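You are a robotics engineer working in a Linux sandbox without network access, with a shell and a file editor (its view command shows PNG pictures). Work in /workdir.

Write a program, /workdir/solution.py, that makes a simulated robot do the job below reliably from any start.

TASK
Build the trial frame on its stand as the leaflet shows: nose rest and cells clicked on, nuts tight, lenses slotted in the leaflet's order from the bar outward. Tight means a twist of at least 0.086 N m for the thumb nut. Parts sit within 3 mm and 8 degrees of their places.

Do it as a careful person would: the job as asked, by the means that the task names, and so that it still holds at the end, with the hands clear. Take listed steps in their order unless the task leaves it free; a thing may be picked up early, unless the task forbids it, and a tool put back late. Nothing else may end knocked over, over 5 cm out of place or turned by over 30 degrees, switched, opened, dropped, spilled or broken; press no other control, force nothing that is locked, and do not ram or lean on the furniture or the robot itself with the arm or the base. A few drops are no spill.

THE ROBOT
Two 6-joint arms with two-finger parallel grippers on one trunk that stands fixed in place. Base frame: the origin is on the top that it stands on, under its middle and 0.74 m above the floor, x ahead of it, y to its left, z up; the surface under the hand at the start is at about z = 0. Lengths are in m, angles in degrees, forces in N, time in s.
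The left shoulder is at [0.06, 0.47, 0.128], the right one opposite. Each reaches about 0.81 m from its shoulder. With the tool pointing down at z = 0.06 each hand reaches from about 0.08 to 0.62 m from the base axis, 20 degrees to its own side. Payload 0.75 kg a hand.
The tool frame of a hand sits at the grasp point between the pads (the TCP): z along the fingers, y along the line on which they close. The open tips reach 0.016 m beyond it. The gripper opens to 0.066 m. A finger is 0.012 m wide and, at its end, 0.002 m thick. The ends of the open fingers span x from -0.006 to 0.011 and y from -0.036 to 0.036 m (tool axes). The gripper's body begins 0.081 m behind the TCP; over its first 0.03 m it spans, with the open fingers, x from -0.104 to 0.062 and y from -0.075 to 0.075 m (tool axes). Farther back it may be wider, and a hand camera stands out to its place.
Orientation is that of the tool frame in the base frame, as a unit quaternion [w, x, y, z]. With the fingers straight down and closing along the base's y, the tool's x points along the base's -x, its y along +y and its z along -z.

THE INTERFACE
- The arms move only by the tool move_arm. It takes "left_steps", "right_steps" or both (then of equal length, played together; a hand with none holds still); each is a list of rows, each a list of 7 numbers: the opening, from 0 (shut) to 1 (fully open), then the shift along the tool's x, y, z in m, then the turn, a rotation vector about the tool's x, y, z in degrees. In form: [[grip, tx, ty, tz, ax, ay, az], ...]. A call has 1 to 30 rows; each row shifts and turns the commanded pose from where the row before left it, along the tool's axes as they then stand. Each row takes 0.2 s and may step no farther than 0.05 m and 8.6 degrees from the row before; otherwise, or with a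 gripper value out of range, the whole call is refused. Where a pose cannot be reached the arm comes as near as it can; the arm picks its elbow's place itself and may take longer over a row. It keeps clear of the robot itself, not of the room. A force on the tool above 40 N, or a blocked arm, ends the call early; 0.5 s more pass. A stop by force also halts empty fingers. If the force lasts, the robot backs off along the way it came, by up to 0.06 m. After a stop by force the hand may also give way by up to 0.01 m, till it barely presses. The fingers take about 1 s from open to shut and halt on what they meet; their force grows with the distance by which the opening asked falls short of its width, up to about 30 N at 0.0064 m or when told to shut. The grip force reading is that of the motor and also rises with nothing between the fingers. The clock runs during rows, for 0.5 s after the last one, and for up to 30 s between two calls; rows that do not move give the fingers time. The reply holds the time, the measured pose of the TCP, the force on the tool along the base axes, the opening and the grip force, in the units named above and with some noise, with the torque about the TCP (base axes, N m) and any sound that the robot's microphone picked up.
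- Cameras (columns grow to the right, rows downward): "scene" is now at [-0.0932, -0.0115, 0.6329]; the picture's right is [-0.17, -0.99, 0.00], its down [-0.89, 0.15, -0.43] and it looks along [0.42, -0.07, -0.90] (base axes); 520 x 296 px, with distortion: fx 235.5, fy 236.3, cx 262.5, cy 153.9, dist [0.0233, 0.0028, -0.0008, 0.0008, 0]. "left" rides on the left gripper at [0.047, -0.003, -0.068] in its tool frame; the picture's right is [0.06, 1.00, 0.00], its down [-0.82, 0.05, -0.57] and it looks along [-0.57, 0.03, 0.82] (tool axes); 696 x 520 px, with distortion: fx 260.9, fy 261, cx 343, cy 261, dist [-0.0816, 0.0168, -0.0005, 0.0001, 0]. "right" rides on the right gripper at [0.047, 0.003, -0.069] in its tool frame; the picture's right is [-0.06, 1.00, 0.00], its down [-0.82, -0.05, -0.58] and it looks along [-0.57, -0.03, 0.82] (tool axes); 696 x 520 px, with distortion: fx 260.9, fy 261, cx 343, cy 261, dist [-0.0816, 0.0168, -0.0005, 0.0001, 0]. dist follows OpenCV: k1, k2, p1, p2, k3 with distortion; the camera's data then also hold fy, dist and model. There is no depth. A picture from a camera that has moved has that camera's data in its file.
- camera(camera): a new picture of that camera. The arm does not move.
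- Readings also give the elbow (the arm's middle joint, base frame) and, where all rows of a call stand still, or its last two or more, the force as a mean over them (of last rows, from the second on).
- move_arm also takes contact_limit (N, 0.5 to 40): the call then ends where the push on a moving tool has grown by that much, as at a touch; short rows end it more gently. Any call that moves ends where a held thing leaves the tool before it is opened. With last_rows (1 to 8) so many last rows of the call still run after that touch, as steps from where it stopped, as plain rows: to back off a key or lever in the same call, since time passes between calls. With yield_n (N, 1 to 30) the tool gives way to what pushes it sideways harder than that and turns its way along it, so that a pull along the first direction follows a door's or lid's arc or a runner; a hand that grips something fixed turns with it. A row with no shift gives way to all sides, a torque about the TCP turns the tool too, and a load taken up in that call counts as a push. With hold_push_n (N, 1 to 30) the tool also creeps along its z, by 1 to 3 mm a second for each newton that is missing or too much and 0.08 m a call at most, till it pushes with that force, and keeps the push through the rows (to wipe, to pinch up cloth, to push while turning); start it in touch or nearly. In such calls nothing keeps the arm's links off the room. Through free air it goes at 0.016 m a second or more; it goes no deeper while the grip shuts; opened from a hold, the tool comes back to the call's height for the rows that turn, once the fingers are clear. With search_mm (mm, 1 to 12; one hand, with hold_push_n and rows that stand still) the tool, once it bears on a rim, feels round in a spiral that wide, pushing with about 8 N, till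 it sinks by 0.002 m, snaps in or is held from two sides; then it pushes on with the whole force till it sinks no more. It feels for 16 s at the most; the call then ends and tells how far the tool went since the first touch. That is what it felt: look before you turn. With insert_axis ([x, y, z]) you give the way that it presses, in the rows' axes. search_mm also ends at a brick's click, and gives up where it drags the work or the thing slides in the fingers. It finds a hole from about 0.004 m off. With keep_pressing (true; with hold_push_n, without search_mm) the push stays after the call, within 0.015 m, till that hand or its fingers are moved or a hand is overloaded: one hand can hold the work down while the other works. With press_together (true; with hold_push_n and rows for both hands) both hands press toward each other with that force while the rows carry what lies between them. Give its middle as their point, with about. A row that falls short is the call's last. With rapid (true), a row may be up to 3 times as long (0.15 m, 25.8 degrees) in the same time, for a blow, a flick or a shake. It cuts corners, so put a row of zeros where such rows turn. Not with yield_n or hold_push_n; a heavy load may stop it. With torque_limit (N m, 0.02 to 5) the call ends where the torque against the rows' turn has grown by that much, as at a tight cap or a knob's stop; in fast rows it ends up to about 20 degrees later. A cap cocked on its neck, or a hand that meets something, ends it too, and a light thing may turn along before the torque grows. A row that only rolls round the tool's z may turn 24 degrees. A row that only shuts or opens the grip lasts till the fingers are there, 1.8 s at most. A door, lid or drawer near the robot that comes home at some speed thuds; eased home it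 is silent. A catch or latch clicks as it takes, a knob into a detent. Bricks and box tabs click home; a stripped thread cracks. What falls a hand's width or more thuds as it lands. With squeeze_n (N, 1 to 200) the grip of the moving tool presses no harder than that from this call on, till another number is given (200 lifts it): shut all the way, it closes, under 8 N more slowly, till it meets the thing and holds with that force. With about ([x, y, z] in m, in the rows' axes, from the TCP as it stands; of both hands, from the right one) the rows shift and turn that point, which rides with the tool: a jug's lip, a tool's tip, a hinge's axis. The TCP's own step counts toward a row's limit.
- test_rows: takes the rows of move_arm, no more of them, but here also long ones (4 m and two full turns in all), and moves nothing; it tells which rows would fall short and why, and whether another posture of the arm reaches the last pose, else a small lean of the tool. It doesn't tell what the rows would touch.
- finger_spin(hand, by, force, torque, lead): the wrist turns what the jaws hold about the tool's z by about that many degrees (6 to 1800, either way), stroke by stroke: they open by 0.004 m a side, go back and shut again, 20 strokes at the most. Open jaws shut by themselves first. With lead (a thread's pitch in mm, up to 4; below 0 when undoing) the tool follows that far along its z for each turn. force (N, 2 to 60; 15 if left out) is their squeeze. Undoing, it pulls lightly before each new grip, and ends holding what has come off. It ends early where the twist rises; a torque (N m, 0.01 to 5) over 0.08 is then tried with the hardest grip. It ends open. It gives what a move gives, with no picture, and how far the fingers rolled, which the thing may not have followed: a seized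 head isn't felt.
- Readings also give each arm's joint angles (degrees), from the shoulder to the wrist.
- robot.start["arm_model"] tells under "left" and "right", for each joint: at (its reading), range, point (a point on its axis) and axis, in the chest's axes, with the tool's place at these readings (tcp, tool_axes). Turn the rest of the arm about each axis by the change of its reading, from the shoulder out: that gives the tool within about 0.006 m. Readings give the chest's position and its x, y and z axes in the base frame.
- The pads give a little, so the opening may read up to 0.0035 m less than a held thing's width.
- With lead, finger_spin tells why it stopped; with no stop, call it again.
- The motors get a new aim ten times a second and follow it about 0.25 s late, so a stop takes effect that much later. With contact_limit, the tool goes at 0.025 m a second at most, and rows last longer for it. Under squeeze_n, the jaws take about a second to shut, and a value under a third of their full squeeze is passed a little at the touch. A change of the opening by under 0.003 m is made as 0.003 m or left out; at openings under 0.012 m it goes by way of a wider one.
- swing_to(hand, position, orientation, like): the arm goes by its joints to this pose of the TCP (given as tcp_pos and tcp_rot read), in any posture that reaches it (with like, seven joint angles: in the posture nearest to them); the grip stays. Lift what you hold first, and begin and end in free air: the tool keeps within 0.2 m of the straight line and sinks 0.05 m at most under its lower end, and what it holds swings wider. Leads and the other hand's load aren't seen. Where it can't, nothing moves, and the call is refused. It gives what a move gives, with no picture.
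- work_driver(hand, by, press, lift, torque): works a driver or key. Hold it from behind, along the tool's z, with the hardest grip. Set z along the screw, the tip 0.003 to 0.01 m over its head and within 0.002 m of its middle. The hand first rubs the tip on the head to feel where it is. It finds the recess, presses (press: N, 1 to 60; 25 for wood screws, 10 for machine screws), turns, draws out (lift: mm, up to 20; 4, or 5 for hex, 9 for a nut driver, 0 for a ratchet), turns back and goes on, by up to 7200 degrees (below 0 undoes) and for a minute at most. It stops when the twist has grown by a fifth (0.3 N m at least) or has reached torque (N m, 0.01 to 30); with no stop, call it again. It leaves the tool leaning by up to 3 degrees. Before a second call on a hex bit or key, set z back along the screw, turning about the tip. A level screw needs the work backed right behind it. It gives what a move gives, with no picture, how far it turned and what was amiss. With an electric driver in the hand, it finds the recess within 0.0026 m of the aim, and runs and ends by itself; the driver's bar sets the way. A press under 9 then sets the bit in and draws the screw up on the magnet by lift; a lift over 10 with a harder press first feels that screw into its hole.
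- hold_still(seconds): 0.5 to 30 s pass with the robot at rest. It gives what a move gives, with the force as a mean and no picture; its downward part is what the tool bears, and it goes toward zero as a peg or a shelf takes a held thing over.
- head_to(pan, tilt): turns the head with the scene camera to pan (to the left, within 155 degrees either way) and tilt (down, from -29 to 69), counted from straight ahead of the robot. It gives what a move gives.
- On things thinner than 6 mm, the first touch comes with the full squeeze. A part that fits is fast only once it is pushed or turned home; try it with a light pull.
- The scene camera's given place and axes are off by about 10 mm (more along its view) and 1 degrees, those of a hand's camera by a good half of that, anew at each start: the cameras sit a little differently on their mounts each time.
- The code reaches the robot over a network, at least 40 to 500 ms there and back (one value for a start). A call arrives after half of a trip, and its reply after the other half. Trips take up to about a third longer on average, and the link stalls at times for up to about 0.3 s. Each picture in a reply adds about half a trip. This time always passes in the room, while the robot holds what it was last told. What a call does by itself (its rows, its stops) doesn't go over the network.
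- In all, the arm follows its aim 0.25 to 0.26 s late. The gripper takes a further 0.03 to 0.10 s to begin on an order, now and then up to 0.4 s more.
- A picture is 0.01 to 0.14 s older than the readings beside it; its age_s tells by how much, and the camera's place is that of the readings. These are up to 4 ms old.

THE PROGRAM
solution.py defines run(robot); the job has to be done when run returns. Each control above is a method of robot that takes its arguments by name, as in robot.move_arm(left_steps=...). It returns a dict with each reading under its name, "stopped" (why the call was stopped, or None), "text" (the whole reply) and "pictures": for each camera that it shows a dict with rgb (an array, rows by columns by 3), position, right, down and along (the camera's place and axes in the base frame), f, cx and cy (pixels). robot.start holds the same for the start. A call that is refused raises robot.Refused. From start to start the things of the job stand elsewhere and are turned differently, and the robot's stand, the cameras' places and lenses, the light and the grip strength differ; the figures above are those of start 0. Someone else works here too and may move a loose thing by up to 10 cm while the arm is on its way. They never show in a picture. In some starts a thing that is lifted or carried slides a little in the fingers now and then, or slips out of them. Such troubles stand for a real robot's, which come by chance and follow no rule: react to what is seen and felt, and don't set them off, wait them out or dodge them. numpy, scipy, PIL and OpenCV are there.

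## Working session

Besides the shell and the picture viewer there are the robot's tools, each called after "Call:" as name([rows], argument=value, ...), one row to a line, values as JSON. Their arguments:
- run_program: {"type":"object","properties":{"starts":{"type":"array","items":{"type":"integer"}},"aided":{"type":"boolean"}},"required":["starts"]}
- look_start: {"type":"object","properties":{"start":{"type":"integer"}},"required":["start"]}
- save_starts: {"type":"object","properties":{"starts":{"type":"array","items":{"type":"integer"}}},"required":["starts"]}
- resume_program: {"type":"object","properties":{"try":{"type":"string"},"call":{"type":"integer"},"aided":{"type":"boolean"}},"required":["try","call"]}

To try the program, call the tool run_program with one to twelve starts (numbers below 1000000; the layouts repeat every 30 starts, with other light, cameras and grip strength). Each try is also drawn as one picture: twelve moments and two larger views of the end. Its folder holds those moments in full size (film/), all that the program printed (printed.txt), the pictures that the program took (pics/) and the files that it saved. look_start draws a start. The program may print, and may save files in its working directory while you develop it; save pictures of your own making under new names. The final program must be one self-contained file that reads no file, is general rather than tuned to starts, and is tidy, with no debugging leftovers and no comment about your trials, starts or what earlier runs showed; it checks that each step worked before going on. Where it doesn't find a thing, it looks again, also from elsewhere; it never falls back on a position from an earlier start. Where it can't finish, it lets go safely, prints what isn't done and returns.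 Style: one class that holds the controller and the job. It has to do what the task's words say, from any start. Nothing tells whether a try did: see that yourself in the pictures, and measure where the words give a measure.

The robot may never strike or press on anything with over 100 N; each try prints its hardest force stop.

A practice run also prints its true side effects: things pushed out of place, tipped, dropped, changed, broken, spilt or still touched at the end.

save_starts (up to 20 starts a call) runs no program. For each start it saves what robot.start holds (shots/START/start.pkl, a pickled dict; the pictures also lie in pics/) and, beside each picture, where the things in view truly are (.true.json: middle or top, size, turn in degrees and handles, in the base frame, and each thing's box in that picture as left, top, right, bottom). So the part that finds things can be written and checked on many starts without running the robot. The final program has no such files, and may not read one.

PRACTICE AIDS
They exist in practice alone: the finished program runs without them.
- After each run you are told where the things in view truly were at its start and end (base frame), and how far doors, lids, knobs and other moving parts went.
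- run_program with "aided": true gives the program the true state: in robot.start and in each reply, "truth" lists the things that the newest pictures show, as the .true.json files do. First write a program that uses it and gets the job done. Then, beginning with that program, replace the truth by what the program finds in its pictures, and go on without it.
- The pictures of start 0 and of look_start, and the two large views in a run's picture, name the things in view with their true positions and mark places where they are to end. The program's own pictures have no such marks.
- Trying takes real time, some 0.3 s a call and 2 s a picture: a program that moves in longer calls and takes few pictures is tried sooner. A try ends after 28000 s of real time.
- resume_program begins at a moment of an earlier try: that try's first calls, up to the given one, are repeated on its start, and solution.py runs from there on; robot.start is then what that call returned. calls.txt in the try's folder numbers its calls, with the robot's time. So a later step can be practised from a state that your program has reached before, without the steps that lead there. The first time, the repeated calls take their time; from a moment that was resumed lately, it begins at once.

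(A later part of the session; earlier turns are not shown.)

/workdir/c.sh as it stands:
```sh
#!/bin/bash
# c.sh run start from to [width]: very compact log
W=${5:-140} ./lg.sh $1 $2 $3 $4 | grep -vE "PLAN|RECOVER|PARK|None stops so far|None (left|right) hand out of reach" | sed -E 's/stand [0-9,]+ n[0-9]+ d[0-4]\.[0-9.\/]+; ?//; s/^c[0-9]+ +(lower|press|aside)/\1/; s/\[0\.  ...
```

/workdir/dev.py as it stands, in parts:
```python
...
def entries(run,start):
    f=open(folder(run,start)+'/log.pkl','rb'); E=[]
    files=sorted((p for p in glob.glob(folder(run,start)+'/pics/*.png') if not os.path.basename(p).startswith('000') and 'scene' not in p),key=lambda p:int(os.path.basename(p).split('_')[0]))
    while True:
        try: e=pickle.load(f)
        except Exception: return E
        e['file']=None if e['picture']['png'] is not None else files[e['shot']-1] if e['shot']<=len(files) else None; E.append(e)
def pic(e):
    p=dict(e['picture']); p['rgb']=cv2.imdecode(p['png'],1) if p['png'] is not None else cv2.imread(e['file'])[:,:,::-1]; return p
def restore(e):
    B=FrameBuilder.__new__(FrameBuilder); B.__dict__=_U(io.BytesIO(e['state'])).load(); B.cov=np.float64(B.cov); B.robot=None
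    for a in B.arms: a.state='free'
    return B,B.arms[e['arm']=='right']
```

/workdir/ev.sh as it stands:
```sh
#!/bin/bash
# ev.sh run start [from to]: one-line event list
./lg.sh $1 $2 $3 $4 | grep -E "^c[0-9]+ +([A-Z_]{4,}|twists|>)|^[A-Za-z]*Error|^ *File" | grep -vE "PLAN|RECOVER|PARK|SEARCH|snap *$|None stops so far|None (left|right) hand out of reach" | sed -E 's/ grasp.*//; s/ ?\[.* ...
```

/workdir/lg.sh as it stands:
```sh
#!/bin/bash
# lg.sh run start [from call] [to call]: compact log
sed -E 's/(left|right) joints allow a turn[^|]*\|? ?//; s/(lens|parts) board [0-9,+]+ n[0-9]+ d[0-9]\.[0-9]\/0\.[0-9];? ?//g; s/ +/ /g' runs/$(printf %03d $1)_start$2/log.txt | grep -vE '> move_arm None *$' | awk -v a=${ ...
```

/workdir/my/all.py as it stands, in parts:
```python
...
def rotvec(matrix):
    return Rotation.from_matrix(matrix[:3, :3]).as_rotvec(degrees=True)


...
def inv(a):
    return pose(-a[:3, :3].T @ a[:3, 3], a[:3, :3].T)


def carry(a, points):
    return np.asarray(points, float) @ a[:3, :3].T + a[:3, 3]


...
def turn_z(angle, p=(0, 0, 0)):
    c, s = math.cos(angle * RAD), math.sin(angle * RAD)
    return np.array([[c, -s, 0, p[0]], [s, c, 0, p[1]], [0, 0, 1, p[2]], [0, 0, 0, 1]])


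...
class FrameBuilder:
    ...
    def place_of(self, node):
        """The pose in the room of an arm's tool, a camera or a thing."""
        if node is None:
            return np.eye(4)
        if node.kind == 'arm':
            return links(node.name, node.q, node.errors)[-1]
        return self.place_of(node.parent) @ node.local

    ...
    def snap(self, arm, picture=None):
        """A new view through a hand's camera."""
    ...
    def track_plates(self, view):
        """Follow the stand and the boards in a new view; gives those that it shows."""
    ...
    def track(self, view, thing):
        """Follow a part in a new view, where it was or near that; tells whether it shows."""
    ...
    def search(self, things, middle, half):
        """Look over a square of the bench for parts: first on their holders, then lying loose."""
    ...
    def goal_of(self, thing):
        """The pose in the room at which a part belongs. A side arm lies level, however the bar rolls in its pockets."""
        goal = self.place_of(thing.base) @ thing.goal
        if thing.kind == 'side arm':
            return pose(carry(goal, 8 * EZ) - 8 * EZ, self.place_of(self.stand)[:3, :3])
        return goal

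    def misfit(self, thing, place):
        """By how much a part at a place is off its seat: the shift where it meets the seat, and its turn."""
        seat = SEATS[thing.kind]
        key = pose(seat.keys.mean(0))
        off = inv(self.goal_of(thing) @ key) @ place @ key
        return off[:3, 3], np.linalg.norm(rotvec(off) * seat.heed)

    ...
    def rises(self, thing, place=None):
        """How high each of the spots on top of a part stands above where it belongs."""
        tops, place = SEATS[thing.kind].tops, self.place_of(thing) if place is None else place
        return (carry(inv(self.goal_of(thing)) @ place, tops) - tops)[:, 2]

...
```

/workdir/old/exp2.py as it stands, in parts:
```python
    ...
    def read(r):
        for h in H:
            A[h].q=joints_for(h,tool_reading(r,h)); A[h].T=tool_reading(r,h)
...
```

View /workdir/my/a.png

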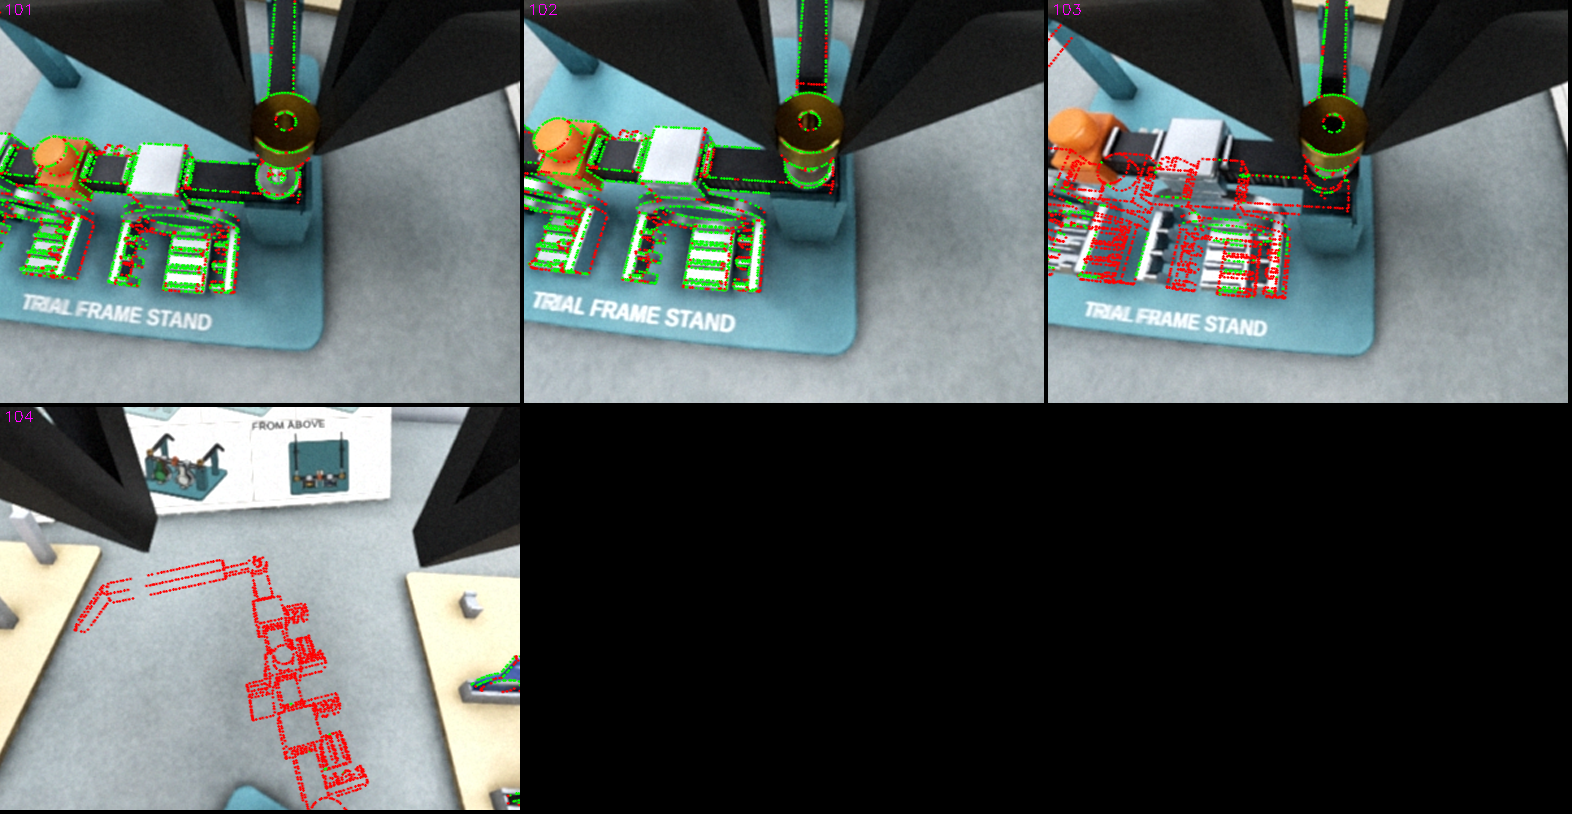

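```bash
cd /workdir && grep -E "^(48[0-8])\b" runs/025_start60/calls.txt | cut -c1-420; echo; ./c.sh 25 70 330 392 150 | cut -c1-700; K=nut,bar python tr.py 25 70 70 95 | cut -c1-200
```

```text
480 869.1 s move_arm
481 870.5 s move_arm
482 871.9 s move_arm
483 872.3 s camera
484 874.2 s move_arm
485 875.5 s move_arm
486 876.9 s move_arm
487 878.9 s move_arm
488 880.0 s move_arm

c333 #73 L left nut 55,62 n52 d0.5/0.0; !bar 17,15 n21
aside [0.9]; c340 #74 L left nut 54,62 n49 d0.3/0.1; !bar 17,22 n26
aside [0.9]; lower 6.12 7.81 [-1.4 3.2 3.8] [ 0.1 0.]; lower 3.12 7.60 [-0.2 -0.7 8.4] [-0.2 0.4]; c342 SETBACK the left nut does not go in
c343 INSERT left left nut [ 0. 0. 0. 0. 0. 150.] 29.60
c345 #75 L left nut 59,63 n49 d0.3/0.0; !bar 7,25 n18
c347 #76 L left nut 58,63 n49 d0.3/0.1; !bar 26,21 n23
c353 #77 L left nut 58,63 n49 d0.2/0.1; !bar 26,23 n21
aside [0.3]; lower 6.21 7.08 [-0.2 1.9 2.4] [-0. 0.5]; lower 3.21 7.07 [ 2.4 -7. 7. ] [-0.3 0.6]; c355 SETBACK the left nut does not go in
c356 INSERT left left nut [ 0. 0. 0. 0. 0. 150.] 29.60
c358 #78 L left nut 60,63 n49 d0.3/0.1; !bar 8,0 n19
c360 #79 L left nut 59,63 n49 d0.2/0.1; bar 32,29 n21 d0.7/2.0
c366 #80 L left nut 60,64 n48 d0.1/0.1; !bar 22,0 n19
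aside [1.1]; c373 #81 L left nut 60,64 n48 d0.1/0.1; !bar 14,17 n19
aside [0.9]; lower 6.36 7.13 [ 2.9 -6.4 3.7] [-1.3 0.1 0.1]; lower 3.36 6.65 [ 3.5 -8.8 6.1] [-1.3 0.2 0.1]; lower 0.36 6.77 [ 3.5 -7.7 6.4] [-1.1 0.6 0.1]; lower -2.64 6.90 [ 6.4 -10.9 5.4] [-0.7 0.7]; c377 SETBACK the left nut does not go in
c378 INSERT left left nut [ 0. 0. 0. 0. 0. 150.] 29.60
c380 #82 L left nut 60,63 n48 d0.1/0.1; !bar 0,0 n0
c382 #83 L left nut 60,63 n49 d0.0/0.1; !bar 0,0 n0
c388 #84 L left nut 61,64 n49 d0.0/0.1; !bar 23,16 n23
aside [0.9]; 
#73 c333 [insert] nutL(-71,-31,94 y-97 t4)
#74 c340 [insert] bar(0,-31,76 y0 t2) nutL(-71,-31,92 y-98 t3)
#75 c345 [insert] bar(0,-29,103 y0 t4)
#76 c347 [insert] bar(0,-31,92 y0 t4)
#77 c353 [insert] bar(0,-31,79 y0 t4)
#78 c358 [insert] bar(1,-29,102 y0 t5)
#79 c360 [insert] bar(0,-31,94 y0 t5)
#80 c366 [insert] bar(2,-31,81 y0 t7) nutL(-68,-33,93 y-97 t7)
#82 c380 [insert] bar(-2,-28,104 y1 t4)
#83 c382 [insert] bar(-3,-29,93 y0 t4)
#84 c388 [insert] bar(0,-31,77 y0 t4) nutL(-70,-32,92 y-97 t4)
#85 c395 [insert] bar(-1,-32,81 y0 t6) nutL(-71,-33,94 y-97 t6)
#86 c404 [check_fit] bar(0,-31,76 y0 t4) nutL(-70,-32,90 y-97 t4)
#89 c427 [check_fit] bar(1,-31,76 y0 t0) nutL(-70,-31,88 y170 t0)
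#92 c448 [check_fit] nutL(-70,-30,86 y-51 t0)
#95 c484 [check_fit] nutL(-70,-31,86 y-105 t0)
```

```bash
cd /workdir && cat > my/q30.py <<'E'
# nut inserts: lowering heights and outcome
import re,glob,sys
for run in sys.argv[1:]:
  for f in sorted(glob.glob(f'runs/0{run}_*/log.txt')):
    L=open(f).read().split('\n'); o=[]
    for i,l in enumerate(L):
        if re.search(r'INSERT \w+ \w+ nut',l):
            h=[];r='';fs=[]
            for m in L[i+1:]:
                if re.search(r'c\d+ [A-Z_]{4,}',m) and 'SETBACK' not in m: break
                if k:=re.search(r'lower (\S+) (\S+)',m): h.append(float(k[2]))
                if 'SETBACK' in m: r='!'+m.split('SETBACK the')[1].replace(' left nut ','').replace(' right nut ',''); break
                if k:=re.search(r'sits (\w+) \[([^]]*)\]',m): r=k[1][0]+str(k[2].split()[2]); break
            if h: o.append(re.search(r'c\d+',l)[0]+':'+'>'.join(f'{x:.1f}' for x in h)+' '+r)
    print(f[6:-8].replace('_start',':'),' | '.join(o))
E
python my/q30.py 20 22 25
```

```text
20:15 c390:7.3>5.9>3.6>3.6 T4.1
20:17 
20:18 c555:7.7>7.4>4.8>4.4 T4. | c686:6.8>5.1>5.0 T4.6
20:22 c377:7.2>4.2>4.1 T5.1 | c532:5.9>3.1>3.1>3.1>3.1>3.0 T5.
20:23 c413:8.2>4.8>4.5 T4.8 | c564:7.5>4.4>4.3 T4.2
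20:25 c758:7.2>6.3>6.4>6.3 !does not go in | c779:8.1 !does not go in | c791:9.0>8.0>8.0>7.9 !does not go in | c806:8.8>8.8>8.8 !does not go in | c820:8.7>8.7 !does not go in | c833:9.1>9.1 !does not go in | c846:8.9>8.9>9.2 !does not go in | c860:11.9>11.9>11.9 !does not go in | c874:9.6>9.6>9.6 !does not go in | c888:8.4>8.6>8.0 !does not go in | c902:8.3  | c966:8.0>5.0>4.8 T4.7
20:27 c433:6.1>6.6>4.2>3.9>3.9 T6. | c646:7.2>4.1>4.1 F4.2
20:28 c343:7.7>3.9>3.8>3.8>3.6 T3. | c678:7.4>5.3>3.8>1.0>1.0 T4.5
20:29 c386:11.4>4.4>4.3 T4.4
20:30 c428:4.5>4.6>4.4>4.4>4.4 T4.
20:42 c432:7.0>4.2>4.3>4.0 T5.
20:56 c298:9.9>4.0>3.9>3.6 T3.8 | c541:6.0>6.6>3.6>3.6>3.5 T4.6
22:31 c373:5.3>5.0 T6. | c536:7.2>6.3>4.8>4.7>4.5 F4.2
22:32 c563:6.7>4.1>4.0 T4.3 | c707:9.2>3.7>3.6>3.6 T4.7
22:33 c408:7.7>7.5>7.8>7.8 !does not go in | c423:8.2>8.1>8.1>8.0 !does not go in | c439:8.7>8.4 !does not go in | c452:8.2 !does not go in | c464:6.0>5.9>5.7 T4.9 | c579:4.1>3.4>0.3>0.2>-0.0>0.1 F4.2
22:34 c447:6.5>3.2>2.9 T3.8 | c574:5.0>4.7 T4.6
22:36 
22:39 c561:5.2>4.7>4.0 T4.5 | c912:4.9>4.9>4.0>3.8 T5.1
22:47 c375:6.0>4.2>4.2 T4. | c490:4.9>4.8>4.9 T4.5
22:49 
22:50 c413:9.0>6.7>4.1>3.5 T4.2 | c565:5.9>4.3>4.2>4.1>4.1 T4.7
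22:51 c356:5.0>4.9 T5.1 | c504:5.2>4.7 T5.5
22:52 c382:7.0>4.7>4.7 T5.4 | c516:7.2>5.9>6.0>5.9>5.8 F4.2
22:54 c317:4.8>4.4>4.3 T3.2 | c450:6.6>6.4>6.2>5.0>3.7 T4.8
25:60 c333:8.5>6.1>6.2>6.1>3.7 T5.1 | c473:10.1>10.0>9.9 !does not go in
25:65 c359:4.8>4.5 T4.4 | c526:4.7>4.4>4.3 T4.5
25:67 c343:5.0>4.5 T5.1 | c526:7.2>4.1>3.5 T4.3
25:68 c403:8.1>6.1>3.2>2.8 T1.7 | c548:4.8>4.1 T2.2
25:70 c323:7.8>7.6 !does not go in | c343:7.1>7.1 !does not go in | c356:7.1>6.7>6.8>6.9 !does not go in | c378:6.8>6.6>6.3>6.3>6.1 T4.8 | c506:5.5>4.4>4.2 T4.3
25:71 c371:6.2>5.2>5.0 T4.9 | c566:7.8>5.1>5.0 T4.1
25:72 c390:6.8>4.7>4.6 T3.8
25:73 c349:5.0>4.9>4.8>4.3 T4.4 | c542:8.6>5.3>5.0 T4.4
25:74 c416:6.8>4.3>4.2 T4.4 | c578:3.6>3.2>3.5>3.4 T4.
25:75 c367:5.2>4.5>4.5>4.4>4.6 T3.8 | c479:7.5>4.9>4.8 T5.
25:78 c408:5.8>4.4>4.3 T4.7 | c528:5.8>5.6>5.5 T5.5
25:83 c522:4.1>4.2>4.2>4.1>4.0 T4.9
```

```bash
cd /workdir && K=nut,bar python tr.py 22 33 80 112 | cut -c1-160; echo; K=nut,bar python tr.py 20 25 0 999 | grep -E "c(7[5-9]|8[0-9]|9[0-2])[0-9] " | cut -c1-160 | head -24
```

```text
#84 c394 [check_fit] bar(-1,-30,76 y-1 t0)
#90 c418 [insert] nutL(-70,-32,93 y149 t2)
#91 c426 [insert] bar(-1,-30,76 y0 t2)
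#93 c434 [insert] nutL(-70,-34,95 y150 t3)
#94 c441 [insert] bar(-1,-30,76 y0 t0)
#96 c449 [insert] nutL(-69,-32,93 y151 t3)
#99 c462 [insert] bar(0,-31,76 y0 t3) nutL(-71,-32,92 y151 t2)
#102 c474 [insert] nutL(-70,-31,90 y151 t2)
#103 c481 [check_fit] bar(-1,-30,76 y0 t0) nutL(-71,-30,90 y151 t0)
#106 c513 [check_fit] nutL(-69,-30,88 y-6 t0)
#109 c534 [check_fit] nutL(-70,-31,86 y171 t0)
#112 c559 [check_fit] nutL(-71,-30,86 y142 t0)

#163 c778 [insert] nutL(-70,-33,94 y-139 t11)
#166 c790 [insert] nutL(-70,-34,94 y-142 t10)
#167 c793 [insert] bar(-1,-30,76 y0 t2)
#170 c808 [insert] bar(-1,-30,76 y0 t0)
#172 c819 [insert] bar(1,-31,76 y0 t3) nutL(-70,-36,94 y-143 t10)
#173 c822 [insert] bar(0,-30,76 y0 t0)
#175 c832 [insert] nutL(-68,-34,94 y-143 t11)
#178 c845 [insert] nutL(-71,-34,94 y-144 t10)
#181 c859 [insert] bar(1,-31,76 y0 t4) nutL(-69,-34,94 y-144 t11)
#182 c862 [insert] bar(0,-30,76 y0 t1)
#184 c873 [insert] nutL(-70,-35,93 y-144 t7)
#186 c878 [insert] nutL(-70,-35,103 y-144 t5)
#187 c887 [insert] nutL(-71,-33,93 y-145 t6)
#188 c890 [insert] bar(1,-31,76 y0 t3)
#190 c901 [insert] nutL(-70,-36,93 y-144 t2)
#191 c904 [insert] bar(0,-30,76 y0 t0)
#193 c913 [insert] nutL(-69,-34,93 y-144 t3)
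```

```bash
cd /workdir && M=1500 ./ev.sh 25 72; ./c.sh 25 83 333 368 130 | cut -c1-300; T=0 BOX=220,60,480,300 Z=1.3 python v.py 25 83 72 73 74 75 76 77; K=nut python tr.py 25 83 70 90 | cut -c1-160
```

```text
c0 SURVEY; pk r bar;c36 ins r bar; ex nose; pk l nose;c89 ho nose;c106 ins r nose; pk l Lcell;c152 ins l Lcell; ex Rcell; pk l Rcell;c198 ho Rcell;c215 ins r Rcell;c235 push Rcell; pk l Larm;c269 ins l Larm; ex Rarm; pk l Rarm;c323 ho Rarm;c330 !Rarm has moved;c330 ho Rarm;c348 ins r Rarm; ex Lnut; pk l Lnut;c390 ins l Lnut; run Lnut; run Lnut;c433 !bar is not as it was; ex bar; pk r bar;c455 ins r bar;c467 !bar does not go in;c468 ins r bar;c482 !bar does not go in;c483 ins r bar;c498 !bar does not go in;c499 ins r bar; ex nose; ex Lcell; ex Rcell; ex Larm;c543 push Larm; ex Larm;c563 push Larm; ex Larm; pk l Larm;c599 ins l Larm; ex Rarm; LOSE Rarm; FIND Rarm; ex Rarm; LOSE Rarm; ex Rarm; LOSE Rarm; ex Rarm; LOSE Rarm; ex Rarm; LOSE Rarm; ex Rarm; LOSE Rarm;c728 !Rarm is nowhere to be seen; FIND Rarm; ex Rarm; LOSE Rarm; ex Rarm; LOSE Rarm; ex Rarm; LOSE Rarm; ex Rarm; LOSE Rarm; ex Rarm; LOSE Rarm; ex Rarm; LOSE Rarm; ex Rarm; LOSE Rarm;c840 !Rarm is nowhere to be seen; FIND Rarm; ex Rarm; LOSE Rarm; ex Rarm; LOSE Rarm; ex Rarm; LOSE Rarm; ex Rarm; LOSE Rarm; ex Rarm; LOSE Rarm;c937 !Rarm is nowhere to be seen; FIND Rarm; ex Rarm; pk r Rarm;c990 !Rhand does not come into line; pk r Rarm;c1018 !Rhand does not come into line; pk r Rarm;c1035 !fingers do not get down beside the Rarm; ex Rarm; LOSE Rarm; FIND Rarm; ex Rarm; LOSE Rarm; ex Rarm; LOSE Rarm; ex Rarm; LOSE Rarm; ex Rarm; LOSE Rarm; ex Rarm; LOSE Rarm;c1148 SKIPPED Rarm the Rside arm is nowhere to be seen; ex Lnut; 

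c335 #80 L left nut 53,52 n46 d1.6/0.1
c337 #81 L left nut 54,56 n69 d1.0/0.3
aside [0.6]; lower 0.63 0.88 [-1.9 2. 1.7] [-0.6 1.2]; lower -0.25 0.30 [ 1.8 -3.8 -0.8] [-1.1 0.]; c346 opening 14.40
c348 #82 L left nut 51,53 n46 d0.3/0.0
c348 INSERT left left nut [ 0. 0. 0. 0. 0. 150.] 29.60
c351 #83 L !left nut 25,29 n46; bar 40,47 n139 d0.9/2.4
c351 SETBACK the left nut does not show
c351 REVIEW_LOAD left
c353 #84 L left nut 35,37 n46 d0.3/0.0
c353 INSERT left left nut [ 0. 0. 0. 0. 0. 150.] 29.60
c355 #85 L !left nut 27,30 n46; bar 41,44 n133 d0.5/0.9
c355 SETBACK the left nut does not show
c356 REVIEW_LOAD left
c358 #86 L !parts board 45,46+4 n266; !stand 48,48 n255; left nut 34,35 n46 d0.2/0.0
c358 INSERT left left nut [ 0. 0. 0. 0. 0. 150.] 29.60
c360 #87 L !left nut 28,30 n46; bar 40,47 n141 d0.6/0.4
c360 SETBACK the left nut does not show
c361 REVIEW_LOAD left
c363 #88 L !parts board 43,46+4 n277; !stand 47,47 n244; left nut 33,35 n46 d0.2/0.1
c363 INSERT left left nut [ 0. 0. 0. 0. 0. 150.] 29.60
c365 #89 L !left nut 30,31 n46; bar 42,44 n140 d0.6/0.4
c365 SETBACK the left nut does not show
c365 REVIEW_LOAD left
c365 SET_ASIDE left
lower 16.67 15.81 [-0.6 -0.8 3.6] [-0.1 0.2]; 
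```

View /workdir/my/a.png

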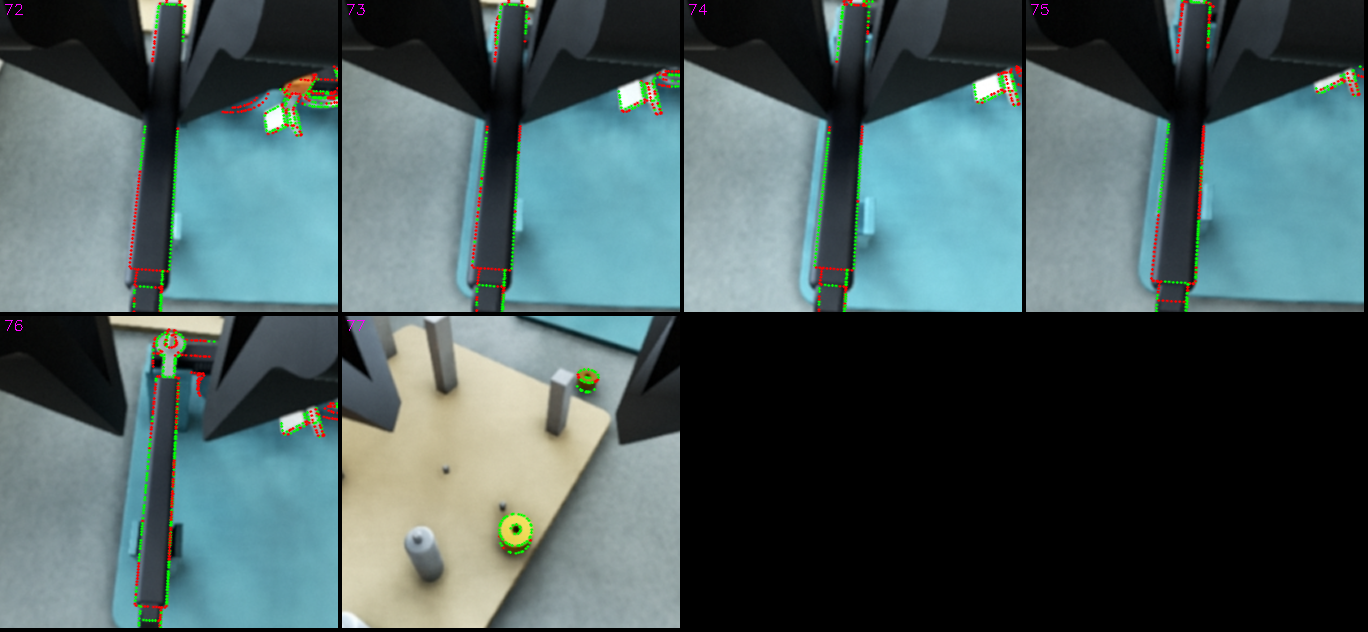

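```bash
cd /workdir && T=0 BOX=270,130,430,290 Z=2.2 python v.py 25 83 82 83 84 82r 83r 84r; ./c.sh 25 83 403 412 150 | cut -c1-200;  ./c.sh 25 83 446 464 150 | cut -c1-200; grep -n "def merit" -A6 src/*.py
```

```text
c403 #98 L !lens board 25 n23; left nut 41,45 n47 d0.2/0.0
c403 INSERT left left nut [ 0. 0. 0. 0. 0. 150.] 29.60
c405 #99 L !left nut 28,32 n47; bar 46,48 n159 d0.4/0.5
c405 SETBACK the left nut does not show
c406 REVIEW_LOAD left
c410 #100 L !parts board 44,46+4 n270; left nut 35,40 n46 d0.3/0.0
c410 INSERT left left nut 29.60
c412 #101 L left nut 43,44 n47 d0.3/0.0; bar 43,42 n287 d0.7/0.4
c412 SKIPPED left nut the bar is not as it was
c412 SET_ASIDE left
aside [1.5]; aside [1.]; lower -1.00 0.62 [-0.5 -1.9 1.9] [-0.3 0.7]; lower -1.80 -0.67 [ 1.5 -3.5 1.1] [ 0.3 -0.3]; c458 opening 14.80
c460 #110 L !lens board 35 n70; !stand 47 n67; !right nut 18,26 n55
c460 SETBACK the right nut does not show
c461 REVIEW_LOAD left
c463 #111 L !lens board 41 n105; !right nut 18,22 n55
c463 SET_ASIDE left
src/c_vision.py:327:def merit(fit):
src/c_vision.py-328-    """A fit's support, marked down where it rests on few edges."""
src/c_vision.py-329-    return fit.support * fit.count / (fit.count + 15)
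```

View /workdir/my/a.png

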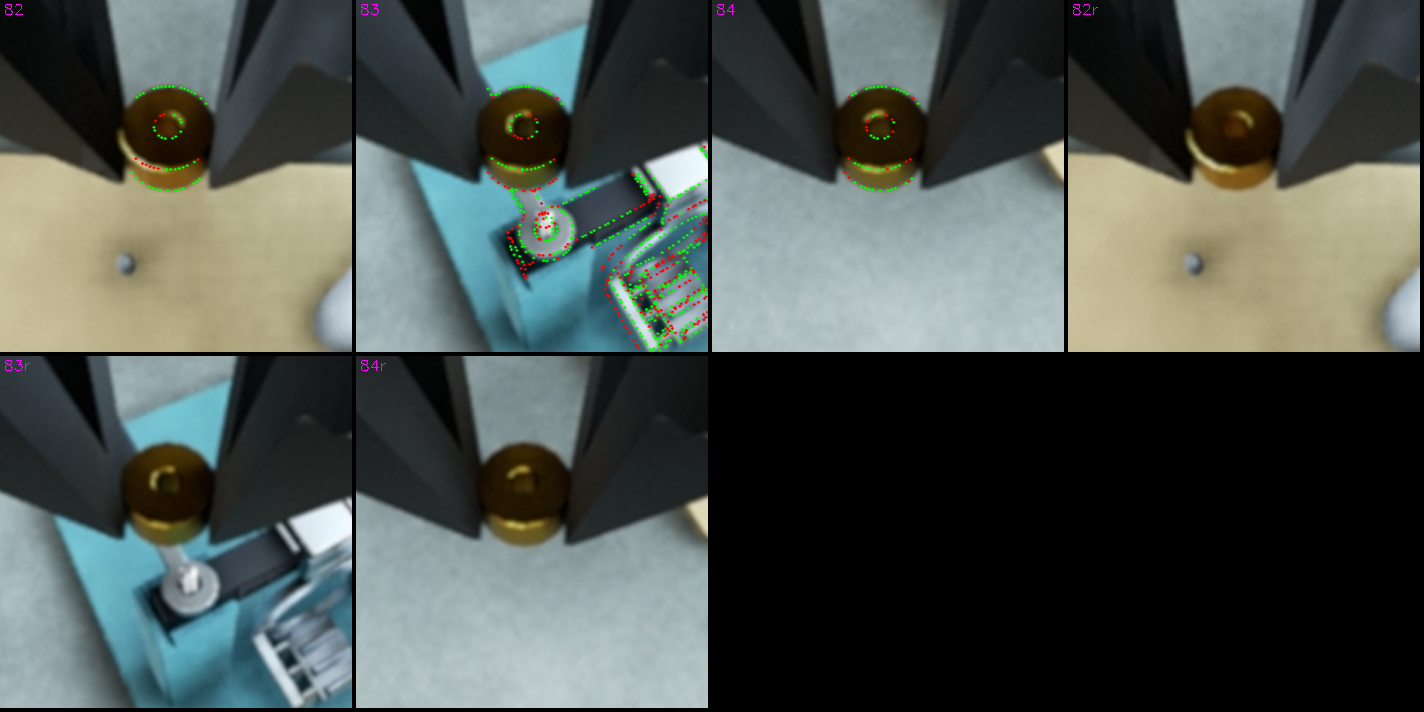

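```bash
cd /workdir && sed -n '150,329p' src/c_vision.py; grep -n "def nut_solids" -A8 src/b_models.py
```

```text
        weight[rows] *= 0.08 + 0.92 * np.where(line.rim[rows, None], inner, np.sqrt(inner * outer))
    offset = s[1:-1] + step * np.clip((left - right) / (2 * (left + right - 2 * mid) - 1e-6), -0.5, 0.5)
    best = np.argsort(-weight, 1)[:, :count]
    return np.take_along_axis(offset, best, 1), np.take_along_axis(weight, best, 1)


def borne_out(offset, weight, shift, blur):
    """For each edge point, how well an edge in the picture bears it out (0 to 1)."""
    return (weight * np.exp(-0.5 * ((offset - shift[..., None]) / blur) ** 2)).max(-1)


def settle(offset, weight, jacobian, x, mean, stiffness, blurs):
    """Move x till the edge points lie on the edges found; gives x and the edges' information."""
    for blur in blurs:
        miss = offset - (jacobian @ x)[:, None]
        share = weight * np.exp(-0.5 * (miss / blur) ** 2)
        share /= (share.sum(1, keepdims=True) + 0.15) * max(1.2, blur) ** 2
        information = jacobian.T @ (jacobian * share.sum(1)[:, None])
        force = jacobian.T @ np.sum(share * miss, 1) - stiffness @ (x - mean)
        x = x + np.linalg.solve(information + stiffness, force)
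    return x, information


def align(sights, shape, prior, cov, leeway=12):
    """Fit a shape to the edges in one or more views, near a pose in the room with a covariance.

    Each sight is a view with the other shapes that may hide it there. The leeway bounds the search,
    in pixels. Gives the pose, the edges' information and pull there, and the share of them that was seen.
    """
    stiffness, place, reach = np.linalg.inv(cov), prior, None
    for turn in range(7):
        lines = [outline(view, shape, inv(view.pose) @ place, others) for view, others in sights]
        jacobian = np.vstack([line.jacobian for line in lines])
        if len(jacobian) < 12:
            return SimpleNamespace(place=prior, support=0.0, count=0, reach=0)
        if reach is None:
            doubt = np.linalg.inv(stiffness + jacobian.T @ jacobian * 2 / (len(jacobian) * leeway ** 2))
            widest = reach = np.clip(3 * np.sqrt(np.sum(jacobian @ doubt * jacobian, 1).mean()), 4, 45)
        found = [find_edges(view, line, reach) for (view, _), line in zip(sights, lines) if len(line.pixel)]
        offset, weight = (np.vstack(column) for column in zip(*found))
        mean, blurs = twist(inv(place) @ prior), np.geomspace(max(1.3, reach / 6), max(0.9, reach / 16), 6)
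        starts = np.zeros((1, 6))
        if turn == 0 and reach > 5:
            starts = np.random.default_rng(0).normal(size=(int(40 * reach), 6)) @ np.linalg.cholesky(doubt).T
            starts[0] = 0
            few = slice(None, None, 1 + len(jacobian) // 120)
            scores = borne_out(offset[few], weight[few], starts @ jacobian[few].T, blurs[0]).sum(1)
            starts = starts[np.argsort(-scores)[:6]]
        fits = [settle(offset, weight, jacobian, x, mean, stiffness, blurs) for x in starts]
        scores = [borne_out(offset, weight, jacobian @ x, blurs[-1]).sum()
                  - 0.5 * (x - mean) @ stiffness @ (x - mean) for x, _ in fits]
        x, information = fits[int(np.argmax(scores))]
        place = stepped(place, x)
        if reach <= 4 and np.abs(jacobian @ x).mean() < 0.5:
            break
        reach = max(4, reach / 3)
    seen = borne_out(offset, weight, jacobian @ x, 1.0)
    rim = np.concatenate([line.rim for line in lines])
    return SimpleNamespace(place=place, information=information, pull=stiffness @ (x - mean), lines=lines,
                           count=len(seen), seen=seen, reach=widest, prior=prior,
                           support=np.average(seen, weights=np.where(rim, 1, 0.4)))


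def level_grid(xs, ys, z):
    return np.stack(np.broadcast_arrays(xs[None, :], ys[:, None], z), -1)


def peaks(score, count, apart):
    """Rows and columns of the highest spots of a map that lie some way apart."""
    top = score >= cv2.dilate(score, np.ones((2 * apart + 1,) * 2, np.uint8))
    rows, columns = np.nonzero(top & (score > 0))
    best = np.argsort(-score[rows, columns])[:count]
    return list(zip(rows[best], columns[best]))


def plate_spots(view, material, half, count):
    """Poses at which a flat rectangle of a material may lie on the bench."""
    cell = 4.0
    xs, ys = np.arange(-20, 620, cell), np.arange(-520, 520, cell)
    pixels = pixels_of(view, level_grid(xs, ys, 8))
    clear = sample(view.clear, pixels)
    evidence = sample(paint(view, material), pixels) * clear
    near = np.arange(-42, 43) * cell
    yaws = np.arange(0, 90 if half[0] == half[1] else 180, 5)
    scores = []
    for yaw in yaws:
        out = (np.abs(level_grid(near, near, 0) @ rot((0, 0, yaw)))[..., :2] - half).max(-1)
        inside, around = np.float32(out < 0), np.float32((out > 2) & (out < 18))
        scores.append(cv2.filter2D(evidence - 0.35 * clear, -1, inside, borderType=cv2.BORDER_CONSTANT)
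                      - 1.5 * cv2.filter2D(evidence, -1, around, borderType=cv2.BORDER_CONSTANT))
    score = np.max(scores, 0) * np.float32(cell ** 2 / (4 * half[0] * half[1])) - np.float32(0.12)
    return [pose((xs[c], ys[r], 0), (0, 0, yaws[np.argmax([s[r, c] for s in scores])]))
            for r, c in peaks(score, count, 25)]


def upright_support(fit):
    """The share of a plate's posts and holders that a fit bears out."""
    upright = np.concatenate([line.point[:, 2] > 12 for line in fit.lines])
    return fit.seen[upright].sum() / (upright.sum() + 20)


def edge_maps(view, known):
    """How strong the edges of a view are in eight directions, apart from those along known outlines."""
    mask = np.zeros(view.grey.shape, np.uint8)
    for line in known:
        mask[tuple(line.pixel.round().astype(int).T[::-1])] = 1
    fresh = view.clear * (1 - 0.8 * cv2.dilate(mask, np.ones((3, 3))))
    xx, xy, yy = (np.sum(a * b, 2) / (view.grey + 50) ** 2 for a, b in (
        (view.slope_x, view.slope_x), (view.slope_x, view.slope_y), (view.slope_y, view.slope_y)))
    maps = []
    for k in range(8):
        c, s = math.cos(k * math.pi / 8), math.sin(k * math.pi / 8)
        contrast = np.maximum(5 * (c * c * xx + 2 * c * s * xy + s * s * yy) - 4 * (xx + yy), 0)
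        maps.append(cv2.GaussianBlur(np.float32(contrast / (contrast + 0.06 ** 2) * fresh), (0, 0), 1.0))
    return maps


def top_outline(shape, rest, count):
    """Some of the level edges that a resting shape shows from above: points, inward directions, materials."""
    point, tangent, inward = carry(rest, shape.point), *(v @ rest[:3, :3].T for v in (shape.tangent, shape.inward))
    up1, up2 = shape.n1 @ rest[2, :3] > 0.05, shape.n2 @ rest[2, :3] > 0.05
    k = np.flatnonzero((up1 ^ up2) & (np.abs(tangent[:, 2]) < 0.6))
    k = k[~hidden_by(shape, carry(inv(rest), 3000 * EZ), shape.point[k])]
    k = k[np.argsort(shape.rank[k] / shape.length[k])[:count]]
    across = unit(np.cross(tangent[k], EZ))
    return point[k], across * np.where(np.sum(across * inward[k], 1) < 0, -1, 1)[:, None], shape.material[k]


def sweep(views, edges, shape, rests, low, high, count):
    """The likeliest poses of a shape that lies on the bench or on a plate, between two corners."""
    cell, layer = 2.0, 4.0
    pad = int(shape.radius / cell) + 3
    xs, ys = (np.arange(a - pad * cell, b + pad * cell, cell) for a, b in zip(low, high))
    middle = np.r_[(low + high) / 2, 0]

    @functools.cache
    def seen_from(level):
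        pixels = [pixels_of(view, level_grid(xs, ys, level * layer)) for view in views]
        return pixels, 255 / np.maximum(sum(sample(view.clear, p) for view, p in zip(views, pixels)), 1)

    @functools.cache
    def evidence(level, channel):
        (pixels, scale), total = seen_from(level), 0
        for view, maps, p in zip(views, edges, pixels):
            if isinstance(channel, str):
                total += sample(paint(view, channel) * view.clear, p)
            else:
                dx, dy = np.diff(pixels_of(view, [middle, middle + rot((0, 0, 22.5 * channel)) @ EY]), axis=0)[0]
                total += sample(maps[round(math.atan2(dx, -dy) * 8 / math.pi) % 8], p)
        return np.uint16(total * scale)

    def mean_over(points, channels):
        total = np.zeros((len(ys) - 2 * pad, len(xs) - 2 * pad), np.uint16)
        for (x, y, level), channel in zip((points / (cell, cell, layer)).round().astype(int).tolist(), channels):
            total += evidence(level, channel)[pad + y:y - pad, pad + x:x - pad]
        return total * np.float32(1 / 255 / len(points))

    found = []
    for rest in rests:
        point, inward, material = top_outline(shape, rest, 70)
        for yaw, level in itertools.product(np.linspace(0, 360, int(1.3 * shape.radius), False), (0, PLATE_TOP)):
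            turn = turn_z(yaw, (0, 0, level))
            at, towards = carry(turn, point), inward @ turn[:3, :3].T
            channels = np.round(np.arctan2(towards[:, 1], towards[:, 0]) * 8 / math.pi).astype(int) % 8
            score = (mean_over(at, channels.tolist())
                     * mean_over((at + 1.5 * towards)[::3], [MATERIALS[m] for m in material[::3]]))
            found += [(score[r, c], pose((xs[c + pad], ys[r + pad], 0)) @ turn @ rest) for r, c in peaks(score, 3, 5)]
    best = []
    for _, place in sorted(found, key=lambda f: -f[0]):
        near = [b for b in best if np.linalg.norm(carry(b, shape.middle) - carry(place, shape.middle)) < 12]
        if len(near) < 6 and all(np.linalg.norm(gap(b, place)[3:]) > 25 for b in near):
            best.append(place)
        if len(best) == count:
            break
    return best


def merit(fit):
    """A fit's support, marked down where it rests on few edges."""
    return fit.support * fit.count / (fit.count + 15)
80:def nut_solids():
81-    return {'brass': ring(2.35, 7.8, (3, 12)) + ring(2.35, 5.5, (0, 3))}
82-
83-
84-def lens_solids(colour):
85-    return {colour: ring(13.6, 18.85, (-1.35, 1.35), 1, count=32) + [box((-6.7, 6.7), (-1.35, 1.35), (17, 40.6))]}
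86-
87-
88-def finger_solids():
```

```bash
cd /workdir && cat src/g_look.py
```

```text
    # -- Looking ---------------------------------------------------------------------------------

    def snap(self, arm, picture=None):
        """A new view through a hand's camera."""
        if picture is None:
            picture = self.robot.camera(camera=arm.name)['pictures'][arm.name]
        view = make_view(picture, arm.white)
        view.arm, view.pose = arm, self.place_of(arm.camera)
        own = [PALM.solids[0]] + [s for piece in FINGERS + [FINGER_ROOT] for s in both_fingers(piece, arm.opening)]
        mask_out(view, [carry(inv(arm.camera.local), solid) for solid in own])
        other = self.other(arm)
        frames = links(other.name, other.q, other.errors)
        view.hand = [(PALM, frames[6]), (FOREARM, frames[3])] + [
            (FINGER, frames[6] @ np.diag((1, side, 1, 1)) @ pose((0, other.opening / 2, 0))) for side in (1, -1)]
        return view

    def sight(self, view, thing, place):
        """A view with all that may hide a thing in it, if the thing is at that place."""
        back = inv(view.pose)
        middle = carry(back @ place, thing.shape.middle)
        others = []
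        for shape, where in view.hand + [(t.shape, self.place_of(t)) for t in self.things
                                         if t is not thing and t.state != 'unseen']:
            centre = carry(back @ where, shape.middle)
            along = np.clip(centre @ middle / (middle @ middle), 0, 1)
            if np.linalg.norm(centre - along * middle) < shape.radius + thing.shape.radius:
                others.append((shape, back @ where))
        return view, others

    def fit(self, view, thing, leeway=12, place=None, spread=np.zeros(6)):
        """Fit a thing in the newest view of a camera, near where the filter has it or near a place."""
        view.pose = self.place_of(view.arm.camera)
        place = self.place_of(thing) if place is None else place
        moves = adjoint(inv(place)) @ (self.motion_of(thing if thing.state != 'unseen' else None)
                                       - self.motion_of(view.arm.camera))
        cov = moves @ self.cov @ moves.T + self.doubt(thing, spread, place) + 1e-6 * np.eye(6)
        return align([self.sight(view, thing, place)], thing.shape, place, cov, leeway)

    def accept(self, view, thing, fit, gate=math.inf):
        """Take a fit into the filter, allowing for what is not exact in the shapes and the lens."""
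        ray = thing.shape.middle - (inv(fit.place) @ view.pose)[:3, 3]
        far, size = np.linalg.norm(ray), thing.shape.radius
        side = 0.1 + far / 1200
        turn = side / size / RAD
        floor = scatter(pose(thing.shape.middle, pointing(ray, (0.6, 0.7, 0.4))),
                        (side, side, side * max(1.5, far / size), 2 * turn, 2 * turn, turn))
        taken = self.fuse(thing, view.arm.camera, fit, floor, gate)
        view.pose = self.place_of(view.arm.camera)
        return taken

    def shift_to(self, view, thing, fit, spread):
        """A thing is found somewhere else than where it was."""
        self.put(thing, thing.parent, fit.prior, 'loose' if thing.state == 'unseen' else thing.state)
        self.loosen(thing, spread)
        self.accept(view, thing, fit)

    def calibrate(self, arm, picture=None):
        """Find how a camera sits on its hand from the look of the fingers."""
        view = self.snap(arm, picture)
        mask_out(view, [])
        arm.shape = make_shape({'dark': [s for piece in FINGERS for s in both_fingers(piece, arm.opening)]})
        if self.cov[arm.camera.at, arm.camera.at].trace() > 10:
            given, trials = arm.camera.local, []
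            for shift in itertools.product((0, -7, 7), (0,), (0, -9, 9), (0,), (0,), (0,)):
                arm.camera.local = nudge(given, np.array(shift))
                fit = self.fit(view, arm, 60)
                trials.append((fit.support, (inv(fit.place) @ view.pose)[:3, 3].tolist()))
            arm.camera.local = pose(max(trials)[1], given[:3, :3])
        fit = self.fit(view, arm, 6)
        if fit.support > 0.35:
            self.accept(view, arm, fit)
        return fit

    def in_view(self, view, thing):
        """The share of a thing that lies in the clear part of a view."""
        cloud = thing.shape.cloud[::1 + len(thing.shape.cloud) // 200]
        points = carry(inv(view.pose) @ self.place_of(thing), cloud)
        return np.mean(sample(view.clear, project(view, points)) * (points[:, 2] > 15))

    def plate_fit(self, view, plate):
        """The best fit of the stand or a board anywhere in a view, or None."""
        material, half = PLATES[plate.model]
        fits = [self.fit(view, plate, 12, spot @ turn_z(quarter), (15, 15, 0, 0, 0, 6))
                for spot in plate_spots(view, material, half, 2)
                for quarter in range(0, 360, 90 if half[0] == half[1] else 180)]
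        best = max((f for f in fits if f.count > 300 and f.support > 0.5), key=upright_support, default=None)
        return best if best and upright_support(best) > 0.35 else None

    def find_plates(self, view, wanted):
        """Search a view for plates, the plainest first; what stands on one is taken to have moved with it."""
        seen = []
        while True:
            fits = [(plate, self.plate_fit(view, plate)) for plate in wanted if plate not in seen]
            fits = [(plate, fit) for plate, fit in fits if fit]
            if not fits:
                return seen
            plate, fit = max(fits, key=lambda f: f[1].support * min(f[1].count, 450))
            if plate.state == 'unseen' or not self.accept(view, plate, fit, 30):
                self.shift_to(view, plate, fit, (60, 60, 0, 0, 0, 20))
            seen.append(plate)

    def track_plate(self, view, plate):
        """Follow a plate that may have been nudged, from a hand that may be a little off; tells whether it shows."""
        self.loosen(plate, (0.15, 0.15, 0, 0, 0, 0.05))
        near = self.fit(view, plate)
        far = self.fit(view, plate, spread=(3, 3, 2, 0.7, 0.7, 1)) if near.count > 200 else near
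        plain = near.support > 0.45 + 15 / (near.count + 1) and near.count > 70 + near.reach ** 2
        if plain and near.support > far.support - 0.04 and self.accept(view, plate, near, 30):
            return True
        if far is near or far.support < 0.45 + 30 / (far.count + 1):
            return False
        tool = np.arange(view.arm.at.stop - 6, view.arm.at.stop)
        self.cov[tool, tool] += 4 * ERROR_SPREAD[-6:] ** 2
        self.loosen(plate, (3, 3, 0, 0, 0, 1))
        return self.accept(view, plate, far, 40)

    def track_plates(self, view):
        """Follow the stand and the boards in a new view; gives those that it shows."""
        seen, missing = [], [plate for plate in self.plates if plate.state == 'unseen']
        for plate in sorted((p for p in self.plates if p not in missing), key=lambda p: -self.in_view(view, p)):
            share = self.in_view(view, plate)
            if share > 0.08 and self.track_plate(view, plate):
                seen.append(plate)
            elif share > 0.3:
                missing.append(plate)
        return seen + self.find_plates(view, missing)

    def fit_in(self, views, thing, place, spread):
        """Fit a thing in several views, whose poses are taken as they are."""
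        return align([self.sight(view, thing, place) for view in views], thing.shape, place,
                     self.doubt(thing, spread, place))

    def vacant(self, thing, place, leeway):
        """Whether a thing could be at a place without being inside another."""
        points, middle = carry(place, thing.shape.cloud[::3]), carry(place, thing.shape.middle)
        if any(np.linalg.norm(blank - middle[:2]) < 10 for blank in thing.blanks):
            return False
        for other in self.things:
            if other is not thing and other.state != 'unseen':
                back = inv(self.place_of(other))
                apart = np.linalg.norm(carry(back, middle) - other.shape.middle)
                twin = other.kind == thing.kind and apart < (6 if other.state == 'placed' else 13)
                if twin or depth_in(other.shape, carry(back, points)).max() > leeway:
                    return False
        return True

    def homes_of(self, thing):
        board, places = HOMES[thing.kind]
        board = next(plate for plate in self.plates if plate.name == board)
        return [self.place_of(board) @ place for place in places]

    def rests_of(self, thing):
        """The ways in which a thing may lie: on a level top, or astray on its holder."""
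        astray = [pose(home[:3, 3] * EZ - thing.shape.middle * (1, 1, 0)) for home in HOMES[thing.kind][1][:1]]
        return [resting_pose(thing.shape, unit(up)) for up in RESTS[thing.kind]] + astray

    def best_fit(self, views, thing, places, spread):
        fits = [self.fit_in(views, thing, place, spread) for place in places if self.vacant(thing, place, 4.5)]
        return max((fit for fit in fits if fit.count > 30 and self.vacant(thing, fit.place, 3)), key=merit, default=None)

    def sweep_for(self, views, thing, low, high):
        """The best fit of a thing that lies loose between two corners."""
        edges = [edge_maps(view, [outline(view, t.shape, inv(view.pose) @ self.place_of(t), step=1.5)
                                  for t in self.things if t is not thing and t.state != 'unseen']) for view in views]
        return self.best_fit(views, thing, sweep(views, edges, thing.shape, self.rests_of(thing), low, high, 24),
                             (3, 3, 2, 7, 7, 8))
```

```bash
cd /workdir && cat > my/q31.py <<'E'
# "bar is not as it was": the estimate against the truth
exec(open('dev.py').read()); import re
for run in map(int,sys.argv[1:]):
  for f in sorted(glob.glob(f'runs/0{run}_*/log.txt')):
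    s=int(re.search(r'start(\d+)',f)[1]); L=open(f).read().split('\n'); shots=[]
    for i,l in enumerate(L):
        if 'bar is not as it was' in l:
            k=max(j for j in range(i) if re.search(r' #\d+ ',L[j])); step=[m for m in L[:i] if re.search(r'c\d+ [A-Z_]{4,} ',m)][-1].split()[2:6]
            shots.append((int(re.search(r'#(\d+)',L[k])[1]),re.search(r'!?bar [^;]*',L[k])[0],step))
    if not shots: continue
    E={e['shot']:e for e in entries(run,s) if e['shot'] in [k for k,_,_ in shots]}
    for k,txt,step in shots:
        e=E[k]; B,arm=restore(e); v=B.snap(arm,pic(e)); bar=B.parts[0]; B.track_plates(v); B.track(v,bar)
        sh,tu=B.misfit(bar,B.place_of(bar)); T={t['name']:t for t in e['truth']}; tr=''
        if 'bridge bar' in T and 'trial frame stand' in T:
            S=T['trial frame stand']; S=turn_z(S['yaw'],np.array(S['centre'])*(1000,1000,0)); t=T['bridge bar']; tr=f"true {(carry(inv(S),np.array(t['centre'])*1000)-(0,-30,76)).round()} t{t['tilt']}"
        print(run,s,f'#{k}',' '.join(step),txt,sh.round(1),rotvec(inv(B.goal_of(bar))@B.place_of(bar)).round(1),B.rises(bar).round(1),tr)
E
grep -n "^import\|^from" dev.py | head -3; timeout 560 python my/q31.py 25
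```

```text
1:import glob,pickle,time,sys
4:from lib import sheet,load
61:import io,os,json
25 60 #103 INSERT left right nut !bar 12,21 n278 [-1.6  0.7 -1.2] [-0.8  2.5  0.4] [ 1.1 -3.6] true [ 1.  2. 26.] t2
25 70 #106 RUN_DOWN right nut bar 46,46 n238 d0.2/0.2 [-0.9 -0.3  1.5] [ 0.6  1.1 -0.3] [2.6 0.4] true [-0. -1.  0.] t0
25 72 #97 RUN_DOWN left nut bar 59,60 n214 d0.6/0.9 [ 1.8 -4.7  6. ] [ 1.4 -4.2 -4.1] [ 2. 10.] true [ 2. -4.  4.] t3
25 72 #358 TIGHTEN left nut bar 59,58 n220 d0.6/0.7 [ 2.2 -0.7  5.1] [ 0.4 -3.5 -0.6] [1.7 8.5] true [ 2. -0.  3.] t3
25 73 #192 INSERT left green lens bar 50,60 n159 d3.1/1.4 [-0.6  0.3  0.5] [-0.6  0.1  0.1] [0.5 0.4] true [-1.  0.  0.] t0
25 74 #161 INSERT right green lens bar 54,64 n179 d2.2/3.5 [ 1.7  0.2 -0.5] [-3.3 -3.3 -0.8] [-3.6  2.6] true [-0. -0.  0.] t0
25 78 #66 PUSH_HOME right cell bar 46,54 n191 d1.8/1.4 [-0.7 -0.1  3.2] [ 2.3  0.7 -0.8] [3.9 2.5] true [-1. -1.  0.] t7
25 78 #165 INSERT right blue lens bar 52,62 n144 d3.1/4.4 [-2.3  0.2 -0.5] [-2.2  3.9  0.9] [ 3.2 -4.2] true [-1. -0.  0.] t0
25 83 #101 INSERT left left nut bar 43,42 n287 d0.7/0.4 [ 0.8 -0.3  1.6] [ 1.6 -0.9 -0.1] [0.8 2.4] true [ 1. -1.  0.] t0
```

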